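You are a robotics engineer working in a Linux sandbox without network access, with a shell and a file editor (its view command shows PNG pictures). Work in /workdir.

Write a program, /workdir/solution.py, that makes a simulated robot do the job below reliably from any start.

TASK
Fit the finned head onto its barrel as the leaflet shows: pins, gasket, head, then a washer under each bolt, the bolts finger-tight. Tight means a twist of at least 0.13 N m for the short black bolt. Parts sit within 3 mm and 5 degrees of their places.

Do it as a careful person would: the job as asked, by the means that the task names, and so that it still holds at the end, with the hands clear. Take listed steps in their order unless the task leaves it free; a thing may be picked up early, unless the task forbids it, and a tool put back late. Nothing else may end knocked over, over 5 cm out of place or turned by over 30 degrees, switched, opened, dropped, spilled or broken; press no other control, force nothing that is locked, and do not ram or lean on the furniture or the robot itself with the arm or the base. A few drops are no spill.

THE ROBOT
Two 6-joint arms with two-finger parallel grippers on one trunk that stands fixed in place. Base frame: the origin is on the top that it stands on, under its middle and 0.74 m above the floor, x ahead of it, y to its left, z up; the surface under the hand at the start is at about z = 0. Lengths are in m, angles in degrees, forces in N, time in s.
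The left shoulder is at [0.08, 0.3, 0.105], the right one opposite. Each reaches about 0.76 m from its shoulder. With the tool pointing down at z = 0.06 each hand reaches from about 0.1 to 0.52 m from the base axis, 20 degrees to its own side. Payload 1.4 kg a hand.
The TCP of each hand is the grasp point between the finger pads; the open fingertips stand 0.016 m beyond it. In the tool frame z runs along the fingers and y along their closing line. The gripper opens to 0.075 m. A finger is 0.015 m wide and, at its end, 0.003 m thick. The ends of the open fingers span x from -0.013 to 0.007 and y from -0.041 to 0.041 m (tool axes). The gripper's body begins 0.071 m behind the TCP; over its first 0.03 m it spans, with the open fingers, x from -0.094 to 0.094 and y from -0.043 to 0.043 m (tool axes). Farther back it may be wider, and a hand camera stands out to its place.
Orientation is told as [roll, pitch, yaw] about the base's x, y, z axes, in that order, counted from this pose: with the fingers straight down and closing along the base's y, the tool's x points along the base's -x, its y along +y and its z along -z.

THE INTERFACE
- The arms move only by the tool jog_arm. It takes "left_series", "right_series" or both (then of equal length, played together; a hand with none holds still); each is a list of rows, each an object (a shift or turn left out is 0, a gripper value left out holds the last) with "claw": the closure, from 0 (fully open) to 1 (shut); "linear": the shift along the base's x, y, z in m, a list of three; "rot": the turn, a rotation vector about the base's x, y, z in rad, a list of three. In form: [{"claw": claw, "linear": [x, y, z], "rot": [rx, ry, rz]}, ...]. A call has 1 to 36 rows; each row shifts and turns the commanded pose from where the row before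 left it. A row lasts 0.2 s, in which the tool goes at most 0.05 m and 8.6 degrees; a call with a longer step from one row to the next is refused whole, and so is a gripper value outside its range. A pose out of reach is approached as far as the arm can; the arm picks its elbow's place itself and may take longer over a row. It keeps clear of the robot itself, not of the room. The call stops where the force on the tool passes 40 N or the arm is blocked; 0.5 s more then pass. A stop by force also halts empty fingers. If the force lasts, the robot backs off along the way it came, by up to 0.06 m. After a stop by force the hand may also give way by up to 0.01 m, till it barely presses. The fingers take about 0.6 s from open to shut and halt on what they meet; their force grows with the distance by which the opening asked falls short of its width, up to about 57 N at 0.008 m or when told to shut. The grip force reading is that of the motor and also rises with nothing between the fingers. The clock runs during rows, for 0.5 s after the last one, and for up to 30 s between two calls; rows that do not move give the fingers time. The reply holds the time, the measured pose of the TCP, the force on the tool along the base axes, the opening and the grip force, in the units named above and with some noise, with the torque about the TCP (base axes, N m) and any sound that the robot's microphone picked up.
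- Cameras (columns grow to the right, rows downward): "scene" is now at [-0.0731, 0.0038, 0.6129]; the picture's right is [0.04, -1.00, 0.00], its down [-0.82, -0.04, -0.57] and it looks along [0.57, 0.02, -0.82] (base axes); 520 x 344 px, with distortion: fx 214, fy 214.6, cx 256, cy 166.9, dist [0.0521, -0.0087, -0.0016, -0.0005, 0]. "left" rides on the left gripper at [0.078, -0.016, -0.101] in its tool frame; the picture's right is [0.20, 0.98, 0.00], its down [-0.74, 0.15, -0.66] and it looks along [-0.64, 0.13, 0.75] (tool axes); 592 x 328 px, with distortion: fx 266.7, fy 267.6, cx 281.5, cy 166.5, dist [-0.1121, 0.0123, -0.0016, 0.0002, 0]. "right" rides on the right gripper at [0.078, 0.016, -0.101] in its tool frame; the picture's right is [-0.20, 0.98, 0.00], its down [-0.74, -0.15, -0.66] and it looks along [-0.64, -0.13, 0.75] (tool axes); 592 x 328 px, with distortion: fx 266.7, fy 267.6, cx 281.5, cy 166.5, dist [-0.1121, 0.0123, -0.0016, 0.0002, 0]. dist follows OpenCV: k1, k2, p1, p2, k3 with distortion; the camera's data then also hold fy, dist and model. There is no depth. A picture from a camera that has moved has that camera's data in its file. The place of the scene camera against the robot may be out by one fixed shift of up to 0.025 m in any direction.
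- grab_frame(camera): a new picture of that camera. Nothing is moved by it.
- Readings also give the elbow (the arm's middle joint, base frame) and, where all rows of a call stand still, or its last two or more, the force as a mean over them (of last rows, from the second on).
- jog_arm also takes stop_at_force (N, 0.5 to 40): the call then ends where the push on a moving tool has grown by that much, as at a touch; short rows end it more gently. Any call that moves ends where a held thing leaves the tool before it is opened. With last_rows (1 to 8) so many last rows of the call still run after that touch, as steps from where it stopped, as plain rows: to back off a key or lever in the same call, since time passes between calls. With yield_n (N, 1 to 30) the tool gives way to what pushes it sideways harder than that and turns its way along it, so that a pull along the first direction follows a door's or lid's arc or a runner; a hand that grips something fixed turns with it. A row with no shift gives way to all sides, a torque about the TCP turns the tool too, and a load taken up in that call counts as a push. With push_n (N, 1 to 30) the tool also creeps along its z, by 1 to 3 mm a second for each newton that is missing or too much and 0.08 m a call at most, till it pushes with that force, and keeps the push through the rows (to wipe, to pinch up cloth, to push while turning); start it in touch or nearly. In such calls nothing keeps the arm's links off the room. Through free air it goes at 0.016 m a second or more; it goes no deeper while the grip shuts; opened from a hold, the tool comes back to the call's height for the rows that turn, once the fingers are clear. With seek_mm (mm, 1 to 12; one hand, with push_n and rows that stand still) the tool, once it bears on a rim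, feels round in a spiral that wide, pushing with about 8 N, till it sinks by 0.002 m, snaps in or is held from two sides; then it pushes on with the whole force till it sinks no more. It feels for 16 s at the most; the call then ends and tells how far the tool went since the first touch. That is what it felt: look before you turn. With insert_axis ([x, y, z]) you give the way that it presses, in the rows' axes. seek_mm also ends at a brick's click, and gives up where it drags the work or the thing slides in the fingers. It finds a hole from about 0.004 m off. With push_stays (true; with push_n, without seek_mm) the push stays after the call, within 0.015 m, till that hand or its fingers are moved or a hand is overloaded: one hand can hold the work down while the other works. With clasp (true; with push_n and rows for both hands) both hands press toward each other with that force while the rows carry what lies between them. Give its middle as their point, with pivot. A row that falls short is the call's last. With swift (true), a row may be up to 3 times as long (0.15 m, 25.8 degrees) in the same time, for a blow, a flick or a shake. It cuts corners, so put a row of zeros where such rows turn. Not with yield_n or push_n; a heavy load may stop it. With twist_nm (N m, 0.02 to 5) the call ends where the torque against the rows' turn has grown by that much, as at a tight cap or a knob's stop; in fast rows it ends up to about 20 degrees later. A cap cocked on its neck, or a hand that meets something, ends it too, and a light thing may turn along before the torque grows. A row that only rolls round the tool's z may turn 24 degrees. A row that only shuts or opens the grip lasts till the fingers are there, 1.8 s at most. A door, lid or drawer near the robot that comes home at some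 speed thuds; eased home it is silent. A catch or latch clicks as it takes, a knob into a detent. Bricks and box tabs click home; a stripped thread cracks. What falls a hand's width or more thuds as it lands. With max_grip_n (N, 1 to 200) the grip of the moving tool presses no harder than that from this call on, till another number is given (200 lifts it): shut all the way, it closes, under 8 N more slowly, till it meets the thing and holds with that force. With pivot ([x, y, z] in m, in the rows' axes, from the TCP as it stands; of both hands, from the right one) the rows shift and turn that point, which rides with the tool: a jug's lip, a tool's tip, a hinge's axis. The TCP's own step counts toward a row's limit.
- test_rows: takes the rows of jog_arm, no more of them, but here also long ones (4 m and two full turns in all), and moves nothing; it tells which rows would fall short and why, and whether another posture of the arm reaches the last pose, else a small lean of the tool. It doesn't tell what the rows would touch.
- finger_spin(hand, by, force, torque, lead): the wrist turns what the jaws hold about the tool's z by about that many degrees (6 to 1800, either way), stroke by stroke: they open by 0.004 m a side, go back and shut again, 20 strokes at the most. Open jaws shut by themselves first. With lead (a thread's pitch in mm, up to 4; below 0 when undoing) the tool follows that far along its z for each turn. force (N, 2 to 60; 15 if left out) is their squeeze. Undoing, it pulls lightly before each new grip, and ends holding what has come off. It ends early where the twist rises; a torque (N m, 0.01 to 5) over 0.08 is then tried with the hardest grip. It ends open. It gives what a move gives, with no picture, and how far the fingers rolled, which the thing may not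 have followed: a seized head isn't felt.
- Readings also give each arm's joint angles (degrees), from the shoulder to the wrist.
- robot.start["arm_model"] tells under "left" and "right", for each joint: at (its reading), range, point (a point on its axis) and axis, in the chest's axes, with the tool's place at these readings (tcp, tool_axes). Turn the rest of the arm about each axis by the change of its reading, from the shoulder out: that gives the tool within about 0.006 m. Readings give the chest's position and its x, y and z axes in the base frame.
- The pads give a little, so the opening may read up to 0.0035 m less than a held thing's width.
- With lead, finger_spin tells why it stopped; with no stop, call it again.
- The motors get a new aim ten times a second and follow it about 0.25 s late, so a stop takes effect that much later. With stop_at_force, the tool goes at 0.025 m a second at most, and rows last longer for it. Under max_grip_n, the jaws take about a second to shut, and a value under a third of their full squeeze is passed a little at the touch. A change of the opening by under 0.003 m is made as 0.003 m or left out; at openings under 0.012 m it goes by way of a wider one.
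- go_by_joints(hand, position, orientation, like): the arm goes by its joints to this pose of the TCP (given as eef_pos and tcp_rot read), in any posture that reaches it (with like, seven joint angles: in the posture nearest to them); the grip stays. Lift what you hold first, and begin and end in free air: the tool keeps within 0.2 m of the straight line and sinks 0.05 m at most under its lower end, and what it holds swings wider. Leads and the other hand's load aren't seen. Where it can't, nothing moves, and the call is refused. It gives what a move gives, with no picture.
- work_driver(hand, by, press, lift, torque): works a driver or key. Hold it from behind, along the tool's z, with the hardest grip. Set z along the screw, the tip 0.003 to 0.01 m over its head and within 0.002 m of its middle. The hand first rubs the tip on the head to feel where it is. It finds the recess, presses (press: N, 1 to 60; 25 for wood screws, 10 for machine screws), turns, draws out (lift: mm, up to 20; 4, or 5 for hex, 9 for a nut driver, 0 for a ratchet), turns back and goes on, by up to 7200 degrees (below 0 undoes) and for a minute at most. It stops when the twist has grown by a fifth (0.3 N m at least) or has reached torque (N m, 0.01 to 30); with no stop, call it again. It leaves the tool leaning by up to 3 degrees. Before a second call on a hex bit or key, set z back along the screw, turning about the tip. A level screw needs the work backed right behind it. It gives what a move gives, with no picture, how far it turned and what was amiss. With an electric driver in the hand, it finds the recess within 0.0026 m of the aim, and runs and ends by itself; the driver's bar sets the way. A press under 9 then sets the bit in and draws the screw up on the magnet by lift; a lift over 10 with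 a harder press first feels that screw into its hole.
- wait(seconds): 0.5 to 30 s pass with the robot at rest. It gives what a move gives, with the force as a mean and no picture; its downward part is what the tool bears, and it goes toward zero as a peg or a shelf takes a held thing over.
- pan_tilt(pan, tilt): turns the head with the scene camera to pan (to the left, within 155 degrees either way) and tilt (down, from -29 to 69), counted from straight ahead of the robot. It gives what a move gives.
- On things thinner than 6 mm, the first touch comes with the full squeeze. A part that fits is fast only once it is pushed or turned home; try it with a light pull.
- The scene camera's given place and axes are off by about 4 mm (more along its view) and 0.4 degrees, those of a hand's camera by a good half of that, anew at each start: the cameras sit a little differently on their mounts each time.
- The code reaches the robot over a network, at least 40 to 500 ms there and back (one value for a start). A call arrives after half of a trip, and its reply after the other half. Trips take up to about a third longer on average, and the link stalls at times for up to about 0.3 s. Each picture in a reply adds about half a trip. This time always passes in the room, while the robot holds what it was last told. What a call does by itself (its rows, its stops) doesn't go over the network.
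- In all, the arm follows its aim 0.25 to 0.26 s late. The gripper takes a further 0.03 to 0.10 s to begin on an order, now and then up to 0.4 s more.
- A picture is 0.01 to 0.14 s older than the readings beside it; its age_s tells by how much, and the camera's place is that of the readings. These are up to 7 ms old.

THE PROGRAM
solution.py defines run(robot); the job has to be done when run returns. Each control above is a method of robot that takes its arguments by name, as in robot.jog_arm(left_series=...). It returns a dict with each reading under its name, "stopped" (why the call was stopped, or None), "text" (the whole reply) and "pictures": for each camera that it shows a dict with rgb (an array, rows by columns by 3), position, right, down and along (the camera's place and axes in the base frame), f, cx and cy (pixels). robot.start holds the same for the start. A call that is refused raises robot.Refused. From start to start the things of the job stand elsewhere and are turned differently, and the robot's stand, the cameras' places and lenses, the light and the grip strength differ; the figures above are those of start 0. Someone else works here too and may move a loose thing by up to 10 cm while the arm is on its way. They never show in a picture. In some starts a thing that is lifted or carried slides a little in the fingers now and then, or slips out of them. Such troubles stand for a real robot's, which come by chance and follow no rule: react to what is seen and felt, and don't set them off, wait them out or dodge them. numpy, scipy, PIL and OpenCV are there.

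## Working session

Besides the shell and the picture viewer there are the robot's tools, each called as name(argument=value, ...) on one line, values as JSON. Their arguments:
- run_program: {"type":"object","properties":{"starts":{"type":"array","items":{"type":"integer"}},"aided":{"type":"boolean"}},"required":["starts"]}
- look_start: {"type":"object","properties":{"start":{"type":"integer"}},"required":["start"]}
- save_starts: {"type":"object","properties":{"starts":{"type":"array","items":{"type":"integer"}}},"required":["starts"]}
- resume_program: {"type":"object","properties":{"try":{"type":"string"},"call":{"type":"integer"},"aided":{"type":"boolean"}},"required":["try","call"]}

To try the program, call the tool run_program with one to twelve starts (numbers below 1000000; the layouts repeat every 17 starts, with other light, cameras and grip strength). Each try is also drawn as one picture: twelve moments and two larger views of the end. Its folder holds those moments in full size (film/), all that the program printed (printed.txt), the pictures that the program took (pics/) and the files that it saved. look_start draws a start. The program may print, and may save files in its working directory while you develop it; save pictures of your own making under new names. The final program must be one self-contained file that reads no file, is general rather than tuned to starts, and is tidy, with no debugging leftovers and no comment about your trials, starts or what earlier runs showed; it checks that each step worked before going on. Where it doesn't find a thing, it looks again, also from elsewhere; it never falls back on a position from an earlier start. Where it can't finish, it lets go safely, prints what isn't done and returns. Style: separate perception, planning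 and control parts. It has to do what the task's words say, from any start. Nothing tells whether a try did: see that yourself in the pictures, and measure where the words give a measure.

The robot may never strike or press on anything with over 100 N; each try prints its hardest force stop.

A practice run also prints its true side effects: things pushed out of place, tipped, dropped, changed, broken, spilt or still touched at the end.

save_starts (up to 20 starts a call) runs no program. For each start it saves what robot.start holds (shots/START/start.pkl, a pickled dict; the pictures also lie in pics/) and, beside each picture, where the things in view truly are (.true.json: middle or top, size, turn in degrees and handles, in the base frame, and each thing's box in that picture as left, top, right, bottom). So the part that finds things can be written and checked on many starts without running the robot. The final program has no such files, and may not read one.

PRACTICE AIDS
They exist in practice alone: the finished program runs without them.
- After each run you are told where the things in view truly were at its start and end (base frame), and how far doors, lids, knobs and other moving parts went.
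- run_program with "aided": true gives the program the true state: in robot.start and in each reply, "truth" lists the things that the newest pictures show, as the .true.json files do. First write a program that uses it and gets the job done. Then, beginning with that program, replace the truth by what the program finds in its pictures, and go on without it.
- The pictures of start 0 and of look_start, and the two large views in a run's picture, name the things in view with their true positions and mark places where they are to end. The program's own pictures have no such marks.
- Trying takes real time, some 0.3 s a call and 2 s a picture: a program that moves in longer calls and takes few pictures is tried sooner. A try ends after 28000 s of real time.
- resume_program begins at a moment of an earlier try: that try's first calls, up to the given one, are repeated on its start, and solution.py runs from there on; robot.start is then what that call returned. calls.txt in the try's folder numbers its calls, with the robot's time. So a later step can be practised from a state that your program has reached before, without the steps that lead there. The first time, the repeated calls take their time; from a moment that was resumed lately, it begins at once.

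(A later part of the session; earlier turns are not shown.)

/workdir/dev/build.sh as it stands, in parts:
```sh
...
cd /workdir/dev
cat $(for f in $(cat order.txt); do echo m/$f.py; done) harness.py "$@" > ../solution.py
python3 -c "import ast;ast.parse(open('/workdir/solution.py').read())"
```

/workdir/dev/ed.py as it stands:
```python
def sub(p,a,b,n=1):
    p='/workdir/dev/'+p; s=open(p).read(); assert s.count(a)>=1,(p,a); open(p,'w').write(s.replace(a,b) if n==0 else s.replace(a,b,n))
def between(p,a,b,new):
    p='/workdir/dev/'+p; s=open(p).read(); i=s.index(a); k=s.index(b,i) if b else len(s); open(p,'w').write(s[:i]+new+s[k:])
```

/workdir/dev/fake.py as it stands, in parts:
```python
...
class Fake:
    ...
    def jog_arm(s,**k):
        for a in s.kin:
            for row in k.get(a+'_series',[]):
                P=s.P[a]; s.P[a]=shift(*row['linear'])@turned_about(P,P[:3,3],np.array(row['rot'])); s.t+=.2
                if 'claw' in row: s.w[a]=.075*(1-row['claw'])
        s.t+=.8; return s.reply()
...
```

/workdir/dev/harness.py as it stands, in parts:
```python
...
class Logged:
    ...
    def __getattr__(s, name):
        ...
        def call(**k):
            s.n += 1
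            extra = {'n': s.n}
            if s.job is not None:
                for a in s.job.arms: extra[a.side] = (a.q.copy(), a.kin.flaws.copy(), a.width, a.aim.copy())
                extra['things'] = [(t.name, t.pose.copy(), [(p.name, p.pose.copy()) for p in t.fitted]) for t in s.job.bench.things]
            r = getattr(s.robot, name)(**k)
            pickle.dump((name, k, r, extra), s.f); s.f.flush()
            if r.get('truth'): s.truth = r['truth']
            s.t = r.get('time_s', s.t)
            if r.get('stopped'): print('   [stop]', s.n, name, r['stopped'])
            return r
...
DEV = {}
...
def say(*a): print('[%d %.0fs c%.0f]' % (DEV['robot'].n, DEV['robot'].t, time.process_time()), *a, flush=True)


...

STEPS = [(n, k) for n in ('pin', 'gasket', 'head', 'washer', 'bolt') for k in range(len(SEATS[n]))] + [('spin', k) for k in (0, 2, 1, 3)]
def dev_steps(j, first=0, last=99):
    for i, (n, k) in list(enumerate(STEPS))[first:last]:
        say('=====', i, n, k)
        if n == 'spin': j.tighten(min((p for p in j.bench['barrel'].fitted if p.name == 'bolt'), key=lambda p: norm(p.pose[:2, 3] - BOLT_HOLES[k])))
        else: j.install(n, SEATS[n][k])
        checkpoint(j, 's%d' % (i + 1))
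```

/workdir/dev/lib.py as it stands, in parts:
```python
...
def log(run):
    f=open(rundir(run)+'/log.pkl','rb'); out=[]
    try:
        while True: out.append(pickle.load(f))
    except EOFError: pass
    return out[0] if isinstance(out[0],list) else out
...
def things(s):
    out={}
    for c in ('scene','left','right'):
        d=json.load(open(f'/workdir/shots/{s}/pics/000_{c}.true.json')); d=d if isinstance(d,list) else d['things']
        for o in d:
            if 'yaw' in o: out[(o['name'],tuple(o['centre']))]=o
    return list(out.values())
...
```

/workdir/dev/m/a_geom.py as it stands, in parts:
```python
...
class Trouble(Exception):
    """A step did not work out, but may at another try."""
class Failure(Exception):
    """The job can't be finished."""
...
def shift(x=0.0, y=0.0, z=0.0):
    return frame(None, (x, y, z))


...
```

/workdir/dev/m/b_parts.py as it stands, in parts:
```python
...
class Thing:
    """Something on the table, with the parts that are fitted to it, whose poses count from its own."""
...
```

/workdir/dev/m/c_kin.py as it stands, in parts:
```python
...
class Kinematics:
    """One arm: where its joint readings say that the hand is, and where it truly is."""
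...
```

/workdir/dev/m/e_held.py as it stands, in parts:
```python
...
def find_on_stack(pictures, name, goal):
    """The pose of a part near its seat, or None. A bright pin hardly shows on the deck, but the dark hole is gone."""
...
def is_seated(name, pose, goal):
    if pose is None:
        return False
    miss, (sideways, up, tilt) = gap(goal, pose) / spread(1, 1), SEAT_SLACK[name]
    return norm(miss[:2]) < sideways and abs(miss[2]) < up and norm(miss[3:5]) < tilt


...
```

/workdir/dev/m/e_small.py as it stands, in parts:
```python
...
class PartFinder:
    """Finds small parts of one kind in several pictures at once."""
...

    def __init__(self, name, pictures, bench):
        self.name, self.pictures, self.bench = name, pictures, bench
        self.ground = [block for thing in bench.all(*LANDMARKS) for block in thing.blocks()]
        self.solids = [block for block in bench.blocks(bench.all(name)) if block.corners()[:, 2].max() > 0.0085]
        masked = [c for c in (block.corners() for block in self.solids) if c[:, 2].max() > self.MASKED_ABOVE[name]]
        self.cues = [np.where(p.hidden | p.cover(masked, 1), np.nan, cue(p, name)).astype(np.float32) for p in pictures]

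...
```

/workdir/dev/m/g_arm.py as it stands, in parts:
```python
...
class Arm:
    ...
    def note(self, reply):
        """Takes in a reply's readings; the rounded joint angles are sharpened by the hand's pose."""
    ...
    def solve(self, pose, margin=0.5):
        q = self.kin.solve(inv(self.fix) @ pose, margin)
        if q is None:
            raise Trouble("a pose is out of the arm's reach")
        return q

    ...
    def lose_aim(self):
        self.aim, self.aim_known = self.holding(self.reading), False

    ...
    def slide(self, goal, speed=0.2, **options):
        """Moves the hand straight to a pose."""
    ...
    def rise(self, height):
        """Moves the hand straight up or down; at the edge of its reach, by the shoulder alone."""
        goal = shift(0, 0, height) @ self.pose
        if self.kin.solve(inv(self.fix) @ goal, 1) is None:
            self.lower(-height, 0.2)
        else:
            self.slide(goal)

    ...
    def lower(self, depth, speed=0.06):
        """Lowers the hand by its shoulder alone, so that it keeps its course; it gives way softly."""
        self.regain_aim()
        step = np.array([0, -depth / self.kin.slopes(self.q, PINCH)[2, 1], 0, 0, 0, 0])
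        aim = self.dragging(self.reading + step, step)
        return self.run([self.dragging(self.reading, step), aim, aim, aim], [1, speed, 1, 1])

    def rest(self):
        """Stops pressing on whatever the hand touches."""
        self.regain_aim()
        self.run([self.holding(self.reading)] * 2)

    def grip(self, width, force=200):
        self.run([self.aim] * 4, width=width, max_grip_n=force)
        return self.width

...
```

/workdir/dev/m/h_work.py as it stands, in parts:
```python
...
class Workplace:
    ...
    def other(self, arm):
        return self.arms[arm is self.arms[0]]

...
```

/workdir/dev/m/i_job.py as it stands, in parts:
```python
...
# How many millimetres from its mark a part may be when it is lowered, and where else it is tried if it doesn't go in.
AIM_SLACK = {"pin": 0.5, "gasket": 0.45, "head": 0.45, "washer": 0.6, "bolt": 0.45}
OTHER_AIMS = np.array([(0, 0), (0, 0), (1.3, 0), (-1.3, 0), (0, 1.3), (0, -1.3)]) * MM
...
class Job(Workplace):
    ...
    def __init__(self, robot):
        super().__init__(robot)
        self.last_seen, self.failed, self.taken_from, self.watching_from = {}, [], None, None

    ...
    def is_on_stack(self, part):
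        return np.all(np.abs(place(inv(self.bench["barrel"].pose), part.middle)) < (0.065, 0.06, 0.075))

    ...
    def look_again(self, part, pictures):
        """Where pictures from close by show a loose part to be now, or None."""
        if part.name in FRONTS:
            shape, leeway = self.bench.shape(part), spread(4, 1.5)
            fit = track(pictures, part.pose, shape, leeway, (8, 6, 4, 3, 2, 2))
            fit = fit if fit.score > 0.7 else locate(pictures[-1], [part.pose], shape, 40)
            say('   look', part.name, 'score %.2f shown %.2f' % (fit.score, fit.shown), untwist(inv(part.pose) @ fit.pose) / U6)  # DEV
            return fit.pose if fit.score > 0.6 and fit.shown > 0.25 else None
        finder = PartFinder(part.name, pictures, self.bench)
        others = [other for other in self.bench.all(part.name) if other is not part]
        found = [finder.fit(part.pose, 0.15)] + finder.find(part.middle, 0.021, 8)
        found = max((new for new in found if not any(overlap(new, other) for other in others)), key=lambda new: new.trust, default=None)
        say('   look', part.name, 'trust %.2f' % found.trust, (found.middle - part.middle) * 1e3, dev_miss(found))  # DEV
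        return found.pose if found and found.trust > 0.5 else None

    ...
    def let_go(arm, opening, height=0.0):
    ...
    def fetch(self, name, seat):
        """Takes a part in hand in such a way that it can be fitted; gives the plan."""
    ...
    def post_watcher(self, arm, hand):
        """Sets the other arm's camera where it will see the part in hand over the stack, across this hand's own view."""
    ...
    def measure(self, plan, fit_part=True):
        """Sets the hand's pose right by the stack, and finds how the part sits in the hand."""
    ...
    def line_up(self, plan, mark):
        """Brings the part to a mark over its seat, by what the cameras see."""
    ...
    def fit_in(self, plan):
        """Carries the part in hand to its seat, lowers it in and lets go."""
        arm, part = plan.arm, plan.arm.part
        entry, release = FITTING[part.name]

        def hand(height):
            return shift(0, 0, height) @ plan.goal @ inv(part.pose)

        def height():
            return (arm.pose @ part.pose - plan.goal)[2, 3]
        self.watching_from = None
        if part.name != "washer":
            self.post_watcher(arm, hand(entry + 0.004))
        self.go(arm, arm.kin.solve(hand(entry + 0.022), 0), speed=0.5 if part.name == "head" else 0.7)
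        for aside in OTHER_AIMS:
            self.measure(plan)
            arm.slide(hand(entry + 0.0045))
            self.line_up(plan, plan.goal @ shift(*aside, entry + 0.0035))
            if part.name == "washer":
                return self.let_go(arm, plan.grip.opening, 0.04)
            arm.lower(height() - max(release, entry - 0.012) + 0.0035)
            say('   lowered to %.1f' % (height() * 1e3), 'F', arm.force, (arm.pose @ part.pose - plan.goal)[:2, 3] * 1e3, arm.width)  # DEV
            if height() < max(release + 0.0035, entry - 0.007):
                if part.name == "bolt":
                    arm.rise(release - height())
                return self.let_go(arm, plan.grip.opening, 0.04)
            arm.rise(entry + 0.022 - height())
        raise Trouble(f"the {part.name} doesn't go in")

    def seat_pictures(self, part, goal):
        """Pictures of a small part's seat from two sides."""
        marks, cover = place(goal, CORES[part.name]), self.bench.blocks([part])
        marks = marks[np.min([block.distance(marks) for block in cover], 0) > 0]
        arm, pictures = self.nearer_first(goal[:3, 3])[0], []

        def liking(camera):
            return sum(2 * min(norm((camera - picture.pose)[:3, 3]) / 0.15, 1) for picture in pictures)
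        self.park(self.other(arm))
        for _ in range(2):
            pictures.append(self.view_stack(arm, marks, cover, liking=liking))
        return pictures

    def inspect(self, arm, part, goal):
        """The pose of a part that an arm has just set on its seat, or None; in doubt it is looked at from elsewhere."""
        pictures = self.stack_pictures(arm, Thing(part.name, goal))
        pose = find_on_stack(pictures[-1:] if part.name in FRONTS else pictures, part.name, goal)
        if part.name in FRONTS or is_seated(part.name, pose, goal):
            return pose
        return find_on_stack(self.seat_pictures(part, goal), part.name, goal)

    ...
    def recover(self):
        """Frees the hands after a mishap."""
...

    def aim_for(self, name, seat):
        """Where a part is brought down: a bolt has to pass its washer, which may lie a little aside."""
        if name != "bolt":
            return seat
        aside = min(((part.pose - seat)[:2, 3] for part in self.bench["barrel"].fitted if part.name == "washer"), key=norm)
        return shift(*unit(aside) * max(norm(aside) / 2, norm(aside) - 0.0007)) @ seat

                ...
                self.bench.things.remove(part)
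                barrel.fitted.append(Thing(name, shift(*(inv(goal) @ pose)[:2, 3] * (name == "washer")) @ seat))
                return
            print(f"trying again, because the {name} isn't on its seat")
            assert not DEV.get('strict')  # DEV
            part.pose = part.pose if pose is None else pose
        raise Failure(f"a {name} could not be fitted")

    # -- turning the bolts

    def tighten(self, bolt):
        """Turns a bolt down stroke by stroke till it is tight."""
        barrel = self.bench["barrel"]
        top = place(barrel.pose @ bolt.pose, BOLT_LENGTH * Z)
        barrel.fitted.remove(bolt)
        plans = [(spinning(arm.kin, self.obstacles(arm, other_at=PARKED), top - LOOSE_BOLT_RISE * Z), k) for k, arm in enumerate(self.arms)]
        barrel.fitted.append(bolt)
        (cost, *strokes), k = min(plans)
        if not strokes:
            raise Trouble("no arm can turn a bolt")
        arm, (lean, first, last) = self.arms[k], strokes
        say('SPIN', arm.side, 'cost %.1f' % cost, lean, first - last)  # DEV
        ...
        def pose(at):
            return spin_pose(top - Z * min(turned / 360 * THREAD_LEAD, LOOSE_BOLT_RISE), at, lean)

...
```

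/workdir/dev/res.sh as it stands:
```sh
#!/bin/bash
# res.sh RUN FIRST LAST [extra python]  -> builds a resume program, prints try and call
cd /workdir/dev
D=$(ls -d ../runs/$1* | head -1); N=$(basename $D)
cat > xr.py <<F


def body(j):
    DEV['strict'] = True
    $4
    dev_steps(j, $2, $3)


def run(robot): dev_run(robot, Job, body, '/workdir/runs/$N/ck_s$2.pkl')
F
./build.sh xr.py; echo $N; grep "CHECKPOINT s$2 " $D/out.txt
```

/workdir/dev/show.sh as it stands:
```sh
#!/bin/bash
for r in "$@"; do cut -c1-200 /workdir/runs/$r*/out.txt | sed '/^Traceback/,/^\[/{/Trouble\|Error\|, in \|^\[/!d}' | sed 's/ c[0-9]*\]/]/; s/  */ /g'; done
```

```bash
cd /workdir/dev; python3 - <<'E'
from ed import *
sub('m/g_arm.py','''    def rest(self):''','''    def feel_for_hole(self):
        """Presses lightly down and feels round till the part in hand sinks."""
        self.note(self.robot.jog_arm(**{f"{self.side}_series": [{}] * 4}, push_n=4, seek_mm=3, insert_axis=[0, 0, -1]))
        self.lose_aim()

    def rest(self):''')
between('m/i_job.py','        self.watching_from = None\n        if part.name != "washer":','    def seat_pictures','''
        def is_in():
            return height() < max(release + 0.0035, entry - 0.009)
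        self.watching_from = None
        if part.name != "washer":
            self.post_watcher(arm, hand(entry + 0.004))
        self.go(arm, arm.kin.solve(hand(entry + 0.022), 0), speed=0.5 if part.name == "head" else 0.7)
        for aside in OTHER_AIMS[:{"pin": 2, "bolt": 1}.get(part.name)]:
            self.measure(plan)
            arm.slide(hand(entry + 0.0045))
            self.line_up(plan, plan.goal @ shift(*aside, entry + 0.0035))
            if part.name == "washer":
                return self.let_go(arm, plan.grip.opening, 0.04)
            arm.lower(height() - max(release, entry - 0.014) + 0.0035)
            say('   lowered to %.1f' % (height() * 1e3), 'F', arm.force, (arm.pose @ part.pose - plan.goal)[:2, 3] * 1e3, arm.width)  # DEV
            for _ in range(2):
                if part.name not in FRONTS and not is_in():
                    arm.feel_for_hole()
                    say('   sought to %.1f' % (height() * 1e3), (arm.pose @ part.pose - plan.goal)[:2, 3] * 1e3, arm.width)  # DEV
            if is_in():
                if height() > release + 0.0035:
                    arm.rise(release - height())
                return self.let_go(arm, plan.grip.opening, 0.04)
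            arm.rise(entry + 0.022 - height())
        raise Trouble(f"the {part.name} doesn't go in")

''')
sub('m/i_job.py','AIM_SLACK = {"pin": 0.5, "gasket": 0.45, "head": 0.45, "washer": 0.6, "bolt": 0.45}','AIM_SLACK = {"pin": 0.6, "gasket": 0.5, "head": 0.5, "washer": 0.6, "bolt": 0.6}')
between('m/i_job.py','    def aim_for','    # -- turning the bolts','''    def fitted(self, name, hole):
        return min((part for part in self.bench["barrel"].fitted if part.name == name),
                   key=lambda part: norm((part.pose - SEATS[name][hole])[:3, 3]))

    def aim_for(self, name, hole):
        """Where a part is brought down: a bolt has to pass its washer, which may lie a little aside."""
        aside = (self.fitted("washer", hole).pose - SEATS[name][hole])[:2, 3] if name == "bolt" else np.zeros(2)
        return shift(*aside / 2) @ SEATS[name][hole]

    def accept(self, part, hole, pose):
        """Counts a loose part as fitted if it has been seen on its seat, else notes where it is; tells which."""
        barrel, seat = self.bench["barrel"], SEATS[part.name][hole]
        if not is_seated(part.name, pose, barrel.pose @ seat):
            part.pose = part.pose if pose is None else pose
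            return False
        self.bench.things.remove(part)
        aside = (inv(barrel.pose @ seat) @ pose)[:2, 3] * (part.name == "washer")
        barrel.fitted.append(Thing(part.name, shift(*aside) @ seat))
        return True

    def check_washer(self, hole):
        """Sets a washer right again if a bolt has pushed it aside."""
        barrel, washer = self.bench["barrel"], self.fitted("washer", hole)
        barrel.fitted.remove(washer)
        washer.pose, goal = barrel.pose @ washer.pose, barrel.pose @ SEATS["washer"][hole]
        self.bench.things.append(washer)
        if not self.accept(washer, hole, find_on_stack(self.seat_pictures(washer, goal), "washer", goal)):
            self.install("washer", hole)

    def install(self, name, hole):
        self.failed = []
        for _ in range(7):
            plan = None
            try:
                plan = self.fetch(name, self.aim_for(name, hole))
                self.failed.append(plan)
                part = self.fit_in(plan)
                self.bench.things.append(part)
                if self.accept(part, hole, self.inspect(plan.arm, part, self.bench["barrel"].pose @ SEATS[name][hole])):
                    return
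                print(f"trying again, because the {name} isn't on its seat")
                dev_retry()  # DEV
            except Trouble as trouble:
                print(f"trying again, because {trouble}")
                dev_retry(True)  # DEV
                self.recover()
                if name == "bolt" and plan:
                    self.check_washer(hole)
        raise Failure(f"a {name} could not be fitted")

''')
sub('m/i_job.py','''    def tighten(self, bolt):
        """Turns a bolt down stroke by stroke till it is tight."""
        barrel = self.bench["barrel"]
''','''    def tighten(self, hole):
        """Turns a bolt down stroke by stroke till it is tight."""
        barrel, bolt = self.bench["barrel"], self.fitted("bolt", hole)
''')
# parts on the stack: do not mask the barrel
sub('m/e_small.py','''    def __init__(self, name, pictures, bench):''','''    def __init__(self, name, pictures, bench, on_stack=False):''')
sub('m/e_small.py','''if c[:, 2].max() > self.MASKED_ABOVE[name]]''','''
                  if c[:, 2].max() > self.MASKED_ABOVE[name] and not on_stack]''')
sub('m/e_small.py','''for block in self.solids) 
''','''for block in self.solids)
''')
sub('m/i_job.py','''        finder = PartFinder(part.name, pictures, self.bench)
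        others = [other for other in self.bench.all(part.name) if other is not part]
''','''        finder, barrel = PartFinder(part.name, pictures, self.bench, self.is_on_stack(part)), self.bench["barrel"]
        others = [other for other in self.bench.all(part.name) if other is not part]
        others += [Thing(other.name, barrel.pose @ other.pose) for other in barrel.fitted if other.name == part.name]
''')
sub('harness.py','''        if n == 'spin': j.tighten(min((p for p in j.bench['barrel'].fitted if p.name == 'bolt'), key=lambda p: norm(p.pose[:2, 3] - BOLT_HOLES[k])))
        else: j.install(n, SEATS[n][k])''','''        if n == 'spin': j.tighten(k)
        else: j.install(n, k)''')
sub('harness.py','''STEPS = [''','''def dev_retry(trace=False):
    if trace: print('   at', [(f.name, f.lineno) for f in traceback.extract_tb(sys.exc_info()[2])])
    DEV['retries'] = DEV.get('retries', 0) + 1
    assert DEV['retries'] <= DEV.get('allow', 4), 'too many retries'


STEPS = [''')
sub('harness.py','''            s.n += 1
''','''            s.n += 1
            DEV['calls'] = DEV.get('calls', 0) + 1; assert DEV['calls'] < DEV.get('max_calls', 1400), 'too many calls'
''')
sub('res.sh',"    DEV['strict'] = True\n","    DEV['allow'] = 1\n")
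E
./res.sh 035 11 14
```

```text
035_start0
[470 827s c17] CHECKPOINT s11 call 470
```

resume_program(try="035_start0", call=470, aided=true)

```text
start 0: the program ran to its end; ended at 1784 s after 346 calls; force stops 0; side effects: none; picture: runs/039_start0/film.png
truly, at the start (base frame, m): finned cylinder barrel middle [0.321, 0.064, 0.045], turned -163.0 degrees; locating pin middle [0.311, 0.442, 0.012], turned -25.0 degrees; locating pin middle [0.44, 0.215, 0.02], turned 163.0 degrees; copper head gasket middle [0.379, 0.336, 0.023], turned -89.0 degrees; finned cylinder head middle [0.279, -0.151, 0.036], turned 166.0 degrees; thick washer middle [0.313, -0.247, 0.018], turned -90.0 degrees; thick washer middle [0.313, -0.297, 0.018], turned -90.0 degrees; thick washer middle [0.373, -0.247, 0.018], turned -90.0 degrees; thick washer middle [0.373, -0.297, 0.018], turned -90.0 degrees; short black bolt middle [0.443, -0.116, 0.037], turned -90.0 degrees; short black bolt middle [0.443, -0.166, 0.037], turned -90.0 degrees; short black bolt middle [0.425, -0.31, 0.016], turned 56.0 degrees; short black bolt middle [0.54, -0.212, 0.008], turned 44.0 degrees; gasket board middle [0.378, 0.301, 0.011], turned -89.0 degrees; bolt board middle [0.368, -0.191, 0.019], turned -90.0 degrees; leaflet middle [0.609, 0.106, 0.133], turned -89.0 degrees
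truly, at the end (base frame, m): finned cylinder barrel middle [0.321, 0.064, 0.045], turned -163.0 degrees; copper head gasket middle [0.318, 0.075, 0.091], turned -163.0 degrees; finned cylinder head middle [0.321, 0.065, 0.12], turned -164.0 degrees; thick washer middle [0.348, 0.108, 0.126], turned -81.0 degrees; thick washer middle [0.367, 0.043, 0.126], turned -44.0 degrees; thick washer middle [0.275, 0.086, 0.126], turned -22.0 degrees; short black bolt middle [0.367, 0.043, 0.118], turned -64.0 degrees; short black bolt middle [0.295, 0.021, 0.111], turned 92.0 degrees; short black bolt middle [0.347, 0.108, 0.111], turned -64.0 degrees; short black bolt middle [0.275, 0.086, 0.118], turned 157.0 degrees; gasket board middle [0.378, 0.301, 0.011], turned -89.0 degrees; leaflet middle [0.609, 0.106, 0.133], turned -89.0 degrees; white wiping cloth middle [0.304, -0.623, 0.018], its own corners [[0.345, -0.707, 0.001], [0.268, -0.67, 0.001], [0.257, -0.623, 0.001], [0.34, -0.493, 0.001]], 30% lying open; bolt board middle [0.368, -0.191, 0.019], turned -90.0 degrees; orange wiping cloth middle [0.065, -0.596, 0.015], its own corners [[0.021, -0.717, 0.01], [0.059, -0.639, 0.001], [0.13, -0.493, 0.001], [0.16, -0.615, 0.001]], 32% lying open
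```

```bash
cd /workdir/dev; ./show.sh 039 | grep -v "register\|view merit\| miss \|at grip" | cut -c1-140 | head -90
```

```text
[470 0s] ===== 11 bolt 3
[470 0s] PLAN bolt right cost 3.2 detour at [ 548.2 -210.84 8.13] tilt 26 -> 28
[472 836s] look bolt trust 0.91 [-0.02 -0.51 -0.06] {vs true [ 0.5 -1.2 -0.2] tilt 83}
[474 839s] look bolt trust 1.06 [-0.26 0.29 0.61] {vs true [ 0.3 -0.9 0.4] tilt 83}
[481 852s] gripped 0.0159
[490 872s] PLAN bolt right cost 1.0 at [ 313.39 -156.72 16.12] tilt -22 -> 60
[492 877s] look bolt trust 0.98 [-0.45 0.05 -0.39] {vs true [ 0.3 -1.5 -0.5] tilt 83}
[494 880s] look bolt trust 1.09 [ 0.02 -0.01 -0.16] {vs true [ 0.3 -1.5 -0.7] tilt 83}
[502 894s] gripped 0.0159
[509 912s] measure bolt score 0.74 shown 0.88 [-0.03 -0.23 0.38 -0.08 -0.86 -0. ] {vs true [ 0.8 -0.3 1. ] tilt 1}
[518 924s] measure bolt score 0.70 shown 0.89 [ 0.2 -0.31 0.35 -0.04 -0.23 -0. ] {vs true [ 0.3 -0.1 0.9] tilt 0}
[521 926s] measure bolt score 0.69 shown 0.89 [-0.12 -0.25 0.32 0.03 -0.07 -0. ] {vs true [0.3 0.1 1. ] tilt 0}
[522 930s] lowered to 32.3 F [-3.3 -4.9 3.1] [0.39 1.31] 0.0158
 [stop] 523 jog_arm stopped in row 4 (right hand): it sank and bears again, or is held from two sides; the commanded pose is now the measure
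[523 937s] sought to 0.5 [0.02 0.42] 0.0158
[529 944s] inspect bolt score 0.57 shown 1.00 [-0.5 -0.44 0.48 -0.17 0.02 0. ] {vs true [-0.8 -1. 1. ] tilt 0}
[530 946s] CHECKPOINT s12 call 530
[530 946s] ===== 12 spin 0
[530 946s] SPIN right cost 1.2 20 120.0
[536 967s] stroke 120 False w 0.0159 Tz 0.05 [-0.79 -0.82 -0.61] F [ 0.4 -1.3 0.1]
[540 982s] stroke 239 False w 0.0161 Tz 0.03 [ 1.13 -1.29 0.42] F [ 0.6 -0.6 -0.3]
[544 997s] stroke 359 False w 0.0159 Tz 0.06 [ 0.11 -1.26 -0.9 ] F [-0.7 -1.2 -0.6]
[548 1012s] stroke 478 False w 0.0161 Tz 0.08 [ 0.37 -1.2 -0.75] F [-0.5 -0.6 -0.6]
[552 1026s] stroke 598 False w 0.0161 Tz 0.06 [ 0.08 -1.14 -0.67] F [-0.5 0.2 -0.3]
[556 1041s] stroke 717 False w 0.0159 Tz 0.0 [ 0.42 -1.84 -1.2 ] F [ 0.2 -2. -1.7]
[560 1055s] stroke 836 False w 0.0161 Tz 0.06 [ 0.04 -1.75 -0.94] F [1.9 0.9 0.1]
[566 1071s] stroke 956 False w 0.0161 Tz 0.03 [ 0.35 -1.44 -1.07] F [0.2 0.8 0. ]
[573 1089s] stroke 1075 False w 0.0159 Tz 0.07 [ 0.36 -1.66 -1.38] F [ 0.2 0. -0.4]
[580 1108s] stroke 1196 False w 0.0161 Tz 0.02 [ 0.23 -1.89 -1.94] F [-1.3 -0.5 -0.4]
[587 1126s] stroke 1315 False w 0.0162 Tz 0.06 [-0.59 -1.3 -1.82] F [-0.5 -0.7 -1.2]
[594 1144s] stroke 1435 False w 0.0195 Tz 0.07 [ 1.84 -1.96 -3.86] F [-0.3 0. -0.1]
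[601 1161s] stroke 1555 False w 0.0161 Tz 0.08 [-1.35 -1.32 -2.11] F [ 0.3 1.5 -0.1]
[608 1179s] stroke 1672 False w 0.0173 Tz 0.42 [-0.3 -1.32 -2.43] F [ 0.1 -1.4 -1. ]
[615 1197s] stroke 1790 False w 0.0169 Tz 0.43 [ 0.41 -2.06 -2.11] F [ 1.3 -0.6 1.9]
[622 1215s] stroke 1907 False w 0.0169 Tz 0.43 [ 2.8 -1.99 -1.59] F [ 1.2 -0.7 1.5]
[629 1233s] stroke 2025 False w 0.0169 Tz 0.44 [-0.18 -1.68 -2.23] F [ 0.3 -0.4 0.4]
[636 1250s] stroke 2142 False w 0.0168 Tz 0.45 [ 0.3 -1.09 -1.63] F [ 0.5 -0.9 -0.1]
 [stop] 641 jog_arm stopped in row 3 (right hand): the torque grew by the amount asked; the commanded pose is now the measured one
[641 1262s] stroke 2144 True w 0.0174 Tz 0.02 [ 0.49 -1.23 -1.18] F [-0.8 -2.1 -1.4]
[644 1266s] twist 0.25 turned -0.0 0.0166
[645 1267s] twist 0.4 turned 0.2 0.0166
[649 1274s] CHECKPOINT s13 call 649
[649 1274s] ===== 13 spin 2
[649 1274s] SPIN left cost 1.2 20 120.0
[658 1299s] stroke 119 False w 0.0181 Tz 0.04 [-0.03 -0.96 5.4 ] F [-2. 0.2 -3.1]
[665 1317s] stroke 238 False w 0.0159 Tz 0.02 [ 0.17 -1.58 4.71] F [-0.8 -0.5 -0.3]
[672 1336s] stroke 357 False w 0.0161 Tz 0.04 [ 0.01 -0.02 1.44] F [-1. 0.6 -0.2]
[677 1352s] stroke 476 False w 0.0161 Tz 0.05 [-0. -1.35 0.54] F [-0.8 0.3 0.7]
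[684 1370s] stroke 596 False w 0.0159 Tz 0.05 [-0.14 -1.69 3.78] F [-1. -1.2 0. ]
[691 1389s] stroke 715 False w 0.0161 Tz 0.02 [-0.15 -1.34 1.57] F [ 1.2 -0.8 -0.6]
[696 1404s] stroke 834 False w 0.0161 Tz 0.06 [ 0.02 -0.21 0.47] F [-2.1 -0.7 -1.3]
[702 1422s] stroke 953 False w 0.0161 Tz 0.02 [-0. -0.8 0.13] F [ 0.4 -0.3 -0.7]
[709 1440s] stroke 1073 False w 0.0161 Tz 0.02 [-0.43 -0.99 3.89] F [-1.6 0.5 0.3]
[714 1455s] stroke 1192 False w 0.0161 Tz 0.02 [-0.28 -0.74 0.48] F [-0.9 -0.4 0. ]
[719 1470s] stroke 1311 False w 0.0159 Tz 0.07 [ 0.03 -0.72 1.29] F [-0.1 -0.5 -0.6]
 [stop] 724 jog_arm stopped in row 20 (left hand): the torque grew by the amount asked; the commanded pose is now the measured one
[724 1487s] stroke 1430 True w 0.0161 Tz 0.02 [-0.15 -0.91 0.51] F [0.3 0. 0.2]
[730 1503s] stroke 1549 False w 0.0161 Tz 0.04 [ 0.13 -0.62 -0.09] F [-0.2 -0.4 -0.3]
[734 1518s] stroke 1669 False w 0.0161 Tz 0.05 [-0.08 -1.22 -0.4 ] F [-0.5 0.6 0.4]
[739 1532s] stroke 1785 False w 0.0163 Tz 0.5 [-0.47 -0.7 -0.1 ] F [-0.7 -1.2 1.2]
[744 1547s] stroke 1902 False w 0.0163 Tz 0.42 [-0.09 -0.44 0.79] F [ 0. -1.3 0.3]
 [stop] 749 jog_arm stopped in row 20 (left hand): the torque grew by the amount asked; the commanded pose is now the measured one
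[749 1563s] stroke 2019 True w 0.0162 Tz 0.14 [ 0.06 -1.34 -0.49] F [ 0. -0.6 0.4]
[754 1578s] stroke 2136 False w 0.0161 Tz 0.42 [ 0.28 -1. -0.31] F [-1.4 -1. -0.5]
[758 1592s] stroke 2254 False w 0.0161 Tz 0.42 [ 0.41 -0.33 -0.37] F [-1.1 -0.4 -0.4]
[762 1606s] stroke 2371 False w 0.0161 Tz 0.34 [ 0.18 -0.41 -0.45] F [-0.1 -0.8 0.3]
[769 1625s] stroke 2489 False w 0.0161 Tz 0.29 [ 0.09 -0.42 -0.32] F [-0.3 -0.8 -1.8]
[773 1640s] stroke 2608 False w 0.0161 Tz 0.22 [-0.39 0.06 0.62] F [-1.8 0. -0.1]
[777 1655s] stroke 2726 False w 0.0161 Tz 0.18 [-0.15 0.13 0.21] F [-1. 0.1 -0.3]
[781 1670s] stroke 2845 False w 0.0161 Tz 0.14 [-0.42 0.47 0.62] F [-0.8 -0.4 -0.3]
[786 1685s] stroke 2964 False w 0.0161 Tz 0.18 [-0.11 0.41 0.42] F [-0.1 0. 0.7]
[791 1700s] stroke 3083 False w 0.0161 Tz 0.14 [-0.01 1.01 0.61] F [-0.4 0.2 0.3]
[796 1716s] stroke 3203 False w 0.0161 Tz 0.09 [-0.23 -0.1 0.6 ] F [-0.5 -0.3 -0.3]
[800 1731s] stroke 3322 False w 0.0161 Tz 0.08 [-0.22 0.39 0.4 ] F [-0.1 -1. 0.3]
[806 1748s] stroke 3442 False w 0.0161 Tz 0.06 [ 0.07 -1.25 0.42] F [-1.4 0.3 -0.1]
[810 1763s] stroke 3561 False w 0.0161 Tz 0.03 [-0.14 -1.22 -0.43] F [-0.8 -1. 0.1]
[814 1778s] stroke 3680 False w 0.0162 Tz 0.1 [-0.01 -0.74 -0.48] F [-1.4 1.1 0. ]
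 File "solution.py", line 2540, in dev_run
 File "solution.py", line 2578, in body
 File "solution.py", line 2570, in dev_steps
 File "solution.py", line 2461, in tighten
 raise Trouble("a bolt doesn't get tight")
<run_path>.Trouble: a bolt doesn't get tight
[816 1784s] end; real 2285 s
```

```bash
cd /workdir/dev; cat > t1.py <<'E'
from lib import *
for name,k,r,x in log('039')[1:]:
    ex=[l for l in r['text'].split('\n') if not l.startswith(('left_','right_','chest','head ','time_s','left joints','right joints'))] if name!='grab_frame' else []
    if ex: print(x['n'],name,ex, [kk for kk in r if 'sound' in kk])
    s='right' if x['n']<650 else 'left'
    if 590<=x['n']<=616 or 728<=x['n']<=750:
        if name=='jog_arm': print(x['n'],len(k[s+'_series']),{a:b for a,b in k.items() if 'series' not in a},r['time_s'],r[s+'_joint angles'][-1],'aim %.1f'%x[s][3][5],'T',r[s+'_wrist_torque'],r[s+'_gripper_width'],r[s+'_gripper_force'])
E
python3 t1.py; cat ../runs/039*/printed.txt | head; ls ../runs/039*
```

```text
523 jog_arm ['the right tool went since the first touch: [-0.0002, -0.0001, -0.0322]', 'stopped in row 4 (right hand): it sank and bears again, or is held from two sides; the commanded pose is now the measured one'] []
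590 4 {} 1134.0 -56.1 aim -55.7 T [0.0, 0.0, 0.01] 0.0293 0.1
591 4 {} 1135.6 -56.1 aim -55.8 T [-0.02, 0.03, -0.02] 0.0293 0.1
592 4 {} 1137.1 -52.5 aim -52.4 T [0.0, 0.01, 0.0] 0.0293 0.0
593 4 {'max_grip_n': 32} 1139.0 -52.6 aim -52.4 T [-0.03, -0.03, -0.01] 0.0196 27.7
594 20 {'twist_nm': 0.2} 1143.7 63.8 aim 64.5 T [-0.16, 0.03, 0.07] 0.0195 33.2
595 4 {'max_grip_n': 200} 1145.5 63.9 aim 64.5 T [0.03, 0.0, 0.04] 0.0295 0.2
596 20 {} 1150.2 -56.9 aim -57.2 T [-0.02, 0.01, 0.0] 0.0295 0.1
597 4 {} 1151.7 -56.5 aim -56.2 T [-0.03, -0.01, 0.01] 0.0295 0.0
598 4 {} 1153.2 -55.6 aim -55.3 T [0.01, -0.01, 0.02] 0.0295 0.1
599 4 {} 1154.8 -56.1 aim -55.9 T [0.02, 0.03, -0.01] 0.0295 0.0
600 4 {'max_grip_n': 32} 1156.7 -56.2 aim -55.9 T [-0.02, -0.02, -0.01] 0.0195 27.7
601 20 {'twist_nm': 0.2} 1161.4 63.5 aim 64.5 T [-0.21, 0.11, 0.08] 0.0161 32.6
602 4 {'max_grip_n': 200} 1163.2 63.8 aim 64.5 T [0.06, 0.01, 0.04] 0.0291 0.1
603 20 {} 1167.9 -57.0 aim -57.2 T [-0.01, -0.04, 0.0] 0.0291 0.0
604 4 {} 1169.4 -56.2 aim -56.0 T [0.01, -0.02, 0.02] 0.0291 0.1
605 4 {} 1170.9 -56.2 aim -56.0 T [0.01, -0.02, 0.01] 0.0291 0.0
606 4 {} 1172.5 -56.2 aim -56.0 T [0.0, -0.01, 0.01] 0.0291 0.1
607 4 {'max_grip_n': 32} 1174.6 -56.2 aim -56.0 T [0.0, -0.03, -0.01] 0.0162 27.9
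608 20 {'twist_nm': 0.2} 1179.3 61.9 aim 64.5 T [-0.07, 0.04, 0.42] 0.0173 33.8
609 4 {'max_grip_n': 200} 1181.0 64.1 aim 64.5 T [0.0, 0.03, 0.05] 0.0293 0.0
610 20 {} 1185.8 -56.8 aim -57.3 T [0.02, -0.03, -0.02] 0.0293 0.0
611 4 {} 1187.3 -55.5 aim -55.3 T [-0.01, 0.01, 0.02] 0.0293 0.0
612 4 {} 1188.8 -54.6 aim -54.5 T [-0.01, -0.01, -0.02] 0.0293 0.1
613 4 {} 1190.3 -54.3 aim -54.1 T [0.0, -0.01, -0.01] 0.0293 0.0
614 4 {'max_grip_n': 32} 1192.4 -54.4 aim -54.1 T [-0.04, 0.01, 0.11] 0.0178 28.3
615 20 {'twist_nm': 0.2} 1197.2 61.5 aim 64.5 T [0.04, 0.01, 0.43] 0.0169 37.0
616 4 {'max_grip_n': 200} 1198.9 63.6 aim 64.5 T [-0.01, -0.01, -0.01] 0.029 0.2
641 jog_arm ['stopped in row 3 (right hand): the torque grew by the amount asked; the commanded pose is now the measured one'] []
724 jog_arm ['stopped in row 20 (left hand): the torque grew by the amount asked; the commanded pose is now the measured one'] []
728 4 {} 1495.8 59.2 aim 59.3 T [-0.01, 0.04, 0.02] 0.029 0.1
729 4 {'max_grip_n': 32} 1498.3 59.2 aim 59.3 T [-0.07, 0.05, 0.02] 0.0163 32.9
730 20 {'twist_nm': 0.2} 1503.0 -61.6 aim -62.4 T [0.12, 0.15, 0.04] 0.0161 31.5
731 4 {'max_grip_n': 200} 1504.8 -62.2 aim -62.4 T [-0.02, -0.01, 0.04] 0.0291 0.0
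732 20 {} 1509.5 59.4 aim 59.9 T [-0.01, 0.02, -0.01] 0.0291 0.0
733 4 {'max_grip_n': 32} 1511.6 59.5 aim 59.9 T [0.04, 0.07, 0.02] 0.0162 27.9
734 20 {'twist_nm': 0.2} 1517.6 -61.4 aim -62.4 T [-0.01, 0.18, 0.05] 0.0161 33.0
735 4 {'max_grip_n': 200} 1519.3 -62.0 aim -62.4 T [0.02, 0.01, 0.0] 0.029 0.0
736 20 {} 1524.1 59.3 aim 59.9 T [0.02, 0.0, -0.02] 0.029 0.0
737 4 {} 1525.6 59.3 aim 59.1 T [0.01, 0.0, -0.01] 0.029 0.1
738 4 {'max_grip_n': 32} 1527.7 59.3 aim 59.1 T [-0.03, -0.02, 0.02] 0.0161 28.1
739 20 {'twist_nm': 0.2} 1532.5 -58.9 aim -62.6 T [0.12, 0.15, 0.5] 0.0163 31.3
740 4 {'max_grip_n': 200} 1534.2 -62.2 aim -62.6 T [0.0, 0.02, -0.02] 0.0293 0.0
741 20 {} 1538.9 59.1 aim 59.7 T [-0.03, 0.0, 0.01] 0.0293 0.0
742 4 {} 1540.5 57.6 aim 57.4 T [-0.04, -0.01, 0.02] 0.0293 0.2
743 4 {'max_grip_n': 32} 1542.4 57.5 aim 57.4 T [-0.01, 0.06, 0.08] 0.0171 28.5
744 20 {'twist_nm': 0.2} 1547.1 -59.4 aim -62.6 T [0.07, 0.18, 0.42] 0.0163 30.0
745 4 {'max_grip_n': 200} 1548.8 -62.2 aim -62.6 T [0.0, -0.01, 0.06] 0.0293 0.0
746 20 {} 1553.6 59.3 aim 59.7 T [-0.02, -0.03, -0.03] 0.0293 0.2
747 4 {} 1555.1 60.0 aim 59.5 T [0.0, 0.01, 0.02] 0.0293 0.1
748 4 {'max_grip_n': 32} 1557.2 60.0 aim 59.5 T [0.13, -0.01, 0.11] 0.0166 28.2
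749 jog_arm ['stopped in row 20 (left hand): the torque grew by the amount asked; the commanded pose is now the measured one'] []
749 20 {'twist_nm': 0.2} 1563.2 -59.4 aim -62.8 T [0.09, 0.04, 0.14] 0.0162 29.9
750 4 {'max_grip_n': 200} 1564.9 -59.4 aim -59.7 T [0.0, -0.02, -0.01] 0.0293 0.2
calls.txt
ck_s12.pkl
ck_s13.pkl
film
film.png
log.pkl
out.txt
pics
printed.txt
solution.py
```

```bash
cd /workdir/dev; cat > t1.py <<'E'
from lib import *
kin=Kinematics('left')
for name,k,r,x in log('039')[1:]:
    s='left'
    if 652<=x['n']<=673 and name=='jog_arm':
        q=np.delete(r[s+'_joint angles'],2)
        print(x['n'],len(k[s+'_series']),'q',q,'aim-q',x[s][3]-q,'z %.1f'%(r[s+'_eef_pos'][2]*1e3),r[s+'_wrist_force'],r[s+'_gripper_width'])
E
python3 t1.py; sed -n 1,125p m/c_kin.py | grep -v "^$" | head -60
```

```text
653 8 q [ 34.2  14.9  79.8  78.3 106.3  60. ] aim-q [ 0.69 -1.24  1.51 -1.08  0.14 -0.2 ] z 154.7 [0.0, 0.2, -0.3] 0.0293
654 4 q [ 34.8  16.4  78.9  80.5 107.1  63.6] aim-q [ 0.52 -1.49  0.71 -1.15 -0.16  0.19] z 150.0 [0.1, 0.4, -1.4] 0.0293
655 4 q [ 35.1  16.3  77.9  80.5 107.   65.1] aim-q [ 0.38 -1.39  0.83 -0.66 -0.01 -0.18] z 154.9 [-1.3, -0.1, -1.1] 0.0293
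656 4 q [ 35.   16.4  77.1  82.2 107.3  68. ] aim-q [ 0.2  -1.26  0.61 -0.94 -0.06 -0.09] z 158.1 [-1.4, 0.2, -1.1] 0.0293
657 4 q [ 34.9  16.4  77.   82.8 107.4  68. ] aim-q [ 0.3  -1.26  0.71 -1.54 -0.16 -0.09] z 158.3 [-2.1, 0.9, -0.2] 0.0181
658 21 q [ 29.7  13.3  81.2  77.4  71.3 -61.2] aim-q [ 0.12 -0.48 -0.2  -0.29 -0.33 -1.39] z 158.5 [-2.0, 0.2, -3.1] 0.0181
659 4 q [ 29.8  13.2  81.3  77.4  71.3 -61.2] aim-q [ 0.02 -0.38 -0.3  -0.29 -0.33 -1.39] z 158.1 [-0.1, 0.3, 0.6] 0.0291
660 20 q [ 34.8  13.6  80.5  77.1 106.4  59.6] aim-q [ 0.25 -1.08  0.95 -0.73  0.01  0.13] z 158.7 [-1.2, 0.9, -1.5] 0.0291
661 4 q [ 35.1  14.8  80.   78.4 106.4  61.7] aim-q [ 0.22 -1.45  0.35 -0.84 -0.03 -0.36] z 154.5 [-1.6, 0.6, -1.4] 0.0291
662 4 q [ 34.9  14.9  79.1  79.4 107.   63.4] aim-q [ 0.24 -1.25  0.69 -0.9  -0.07  0.04] z 157.7 [-2.1, 1.0, -1.1] 0.0291
663 4 q [ 34.8  14.9  79.1  79.4 107.   64.7] aim-q [ 0.2  -1.3   0.84 -0.86  0.04 -0.03] z 158.0 [-0.9, -0.1, -1.1] 0.0291
664 4 q [ 34.8  14.9  79.1  80.2 107.2  64.7] aim-q [ 0.2  -1.3   0.84 -1.66 -0.16 -0.03] z 157.7 [-1.6, 0.5, -0.2] 0.0177
665 20 q [ 29.7  13.3  81.4  77.1  71.1 -60.9] aim-q [ 0.03 -0.54  0.39 -0.19 -0.04 -1.67] z 157.3 [-0.8, -0.5, -0.3] 0.0159
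666 4 q [ 29.7  13.3  81.4  77.1  71.2 -61.5] aim-q [ 0.03 -0.54  0.39 -0.19 -0.14 -1.07] z 157.4 [0.1, 0.0, -0.4] 0.029
667 20 q [ 34.4  14.   80.6  77.  106.4  59.6] aim-q [ 0.57 -1.54  1.65 -0.82  0.09  0.15] z 156.4 [0.2, -0.1, 0.2] 0.029
668 4 q [ 34.9  15.   80.5  78.5 107.   62.6] aim-q [ 0.51 -1.66  0.59 -0.87 -0.09  0.02] z 151.1 [-0.3, 0.0, -1.5] 0.029
669 4 q [ 34.9  14.2  80.5  78.4 106.6  61.7] aim-q [ 0.18 -1.    0.49 -0.78 -0.07 -0.11] z 155.1 [-0.6, -0.5, -0.8] 0.029
670 4 q [ 34.9  14.5  80.4  78.5 106.6  61.8] aim-q [ 0.07 -0.98  0.63 -0.96 -0.15 -0.25] z 154.0 [-1.1, -0.1, -1.3] 0.029
671 4 q [ 34.9  14.5  80.4  78.6 106.7  61.8] aim-q [ 0.07 -0.98  0.63 -1.06 -0.25 -0.25] z 154.1 [-1.1, 1.1, -0.3] 0.0161
672 20 q [ 29.6  13.4  82.1  76.7  71.3 -61.2] aim-q [ 0.2  -0.43 -0.17  0.1  -0.43 -1.49] z 153.6 [-1.0, 0.6, -0.2] 0.0161
673 4 q [ 29.7  13.4  81.9  76.8  71.3 -61.7] aim-q [ 0.1  -0.43  0.03  0.   -0.43 -0.99] z 154.5 [0.0, 0.3, -0.8] 0.029
# ---------------------------------------------------------------- kinematics
FINGERS_DOWN = turn(1, 180)
LOWER = np.array([-148, -88, 2, -88, 2, -118.0])
UPPER = np.array([173, 118, 175, 88, 178, 118.0])
UPPER_ARM, FOREARM, WRIST = (0, 0, 0.264), (-0.06, 0, 0.245), (0, 0, -0.0743)
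HAND = (-0.044, 0, -0.1658)
# How the true arm differs from its readings: link, axis of the twist, mean, deviation.
# Link 6 is the mount of the hand's camera.
FLAWS = [(0, 0, 8, 14), (0, 1, 0, 5), (0, 2, -1.5, 3), (0, 3, 0, 0.2), (0, 4, -1.05, 0.4),
         (0, 5, 0, 1.0), (1, 4, 0.2, 0.5), (1, 5, -0.1, 0.4), (2, 2, 0, 0.5), (2, 3, 0.1, 0.2),
         (2, 4, 0.9, 1.2), (3, 4, 0, 1.8), (4, 3, 0, 1.5), (4, 4, 1.2, 2.0), (5, 4, 0, 0.15),
         (5, 5, 0, 2.3), (6, 0, 0, 1.8), (6, 1, 0, 1.5), (6, 2, 0, 3), (6, 3, 0, 0.15),
         (6, 4, 0, 0.15), (6, 5, 0, 0.15)]
FLAW_LINK, FLAW_AXIS = np.array(FLAWS)[:, :2].astype(int).T
FLAW_MEAN, FLAW_SPREAD = np.array(FLAWS)[:, 2:].T * np.where(FLAW_AXIS < 3, MM, DEG)
BACKLASH = np.array([0.13, 0, 0, 0.03, 0.03, 0.05])
def tool_pose(point, heading, tilt):
    """Hand at a point, its fingers tilted from straight down towards a heading."""
    return upright(*point, heading) @ turn(1, -tilt) @ FINGERS_DOWN
class Kinematics:
    """One arm: where its joint readings say that the hand is, and where it truly is."""
    def __init__(self, side):
        self.sign = s = 1 if side == "left" else -1
        self.base = np.array([0.06, 0.3 * s, 0.0])
        axes = [[0.203 * s, -0.7384, -0.6431], [0.9792, 0.153 * s, 0.1333 * s], [0, -0.6568, 0.7541]]
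        self.nominal_mount = frame(Rotation.from_matrix(axes).as_matrix(), (0.0781, -0.0162 * s, -0.1002))
        self.set_flaws(FLAW_MEAN)
    def set_flaws(self, flaws):
        self.flaws = flaws.copy()
        twists = np.zeros((7, 6))
        twists[FLAW_LINK, FLAW_AXIS] = flaws
        self.bends = [twist(v) for v in twists]
        self.mount = self.nominal_mount @ self.bends[6]
    def links(self, q, bends=(np.eye(4),) * 6):
        """Frames at the six joints, and last the hand's."""
        s = self.sign
        steps = (turn(2, -s * q[0]) @ shift(0.02, 0, 0.105), turn(1, q[1]) @ shift(*UPPER_ARM),
                 turn(1, q[2]) @ shift(*FOREARM), turn(1, q[3] - 180) @ shift(*WRIST),
                 turn(0, s * (q[4] - 90)), turn(2, s * q[5]) @ shift(*HAND) @ FINGERS_DOWN)
        pose, frames = shift(*self.base), []
        for bend, step in zip(bends, steps):
            frames.append(pose @ bend)
            pose = frames[-1] @ step
        return frames + [pose]
    def nominal(self, q):
        return self.links(q)[-1]
    def axes(self, frames):
        s = self.sign
        return np.array([f[:3, k] * w for f, k, w in zip(frames, (2, 1, 1, 1, 0, 2), (-s, 1, 1, 1, s, s))])
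    def slopes(self, q, at=(0, 0, 0)):
        """Shift of a point on the hand, and the hand's turn, for one degree at each joint."""
        frames = self.links(q)
        axes, origins = self.axes(frames), np.array([f[:3, 3] for f in frames[:6]])
        return np.c_[np.cross(axes, place(frames[-1], at) - origins), axes].T * DEG
    def levers(self, frames, point):
        """Lever of a weight at this point about each joint."""
        axes, reach = self.axes(frames), point - np.array([f[:3, 3] for f in frames[:6]])
        return reach[:, 0] * axes[:, 1] - reach[:, 1] * axes[:, 0]
    def torques(self, q):
        """What the arm's own weight asks of each joint, in N m."""
```

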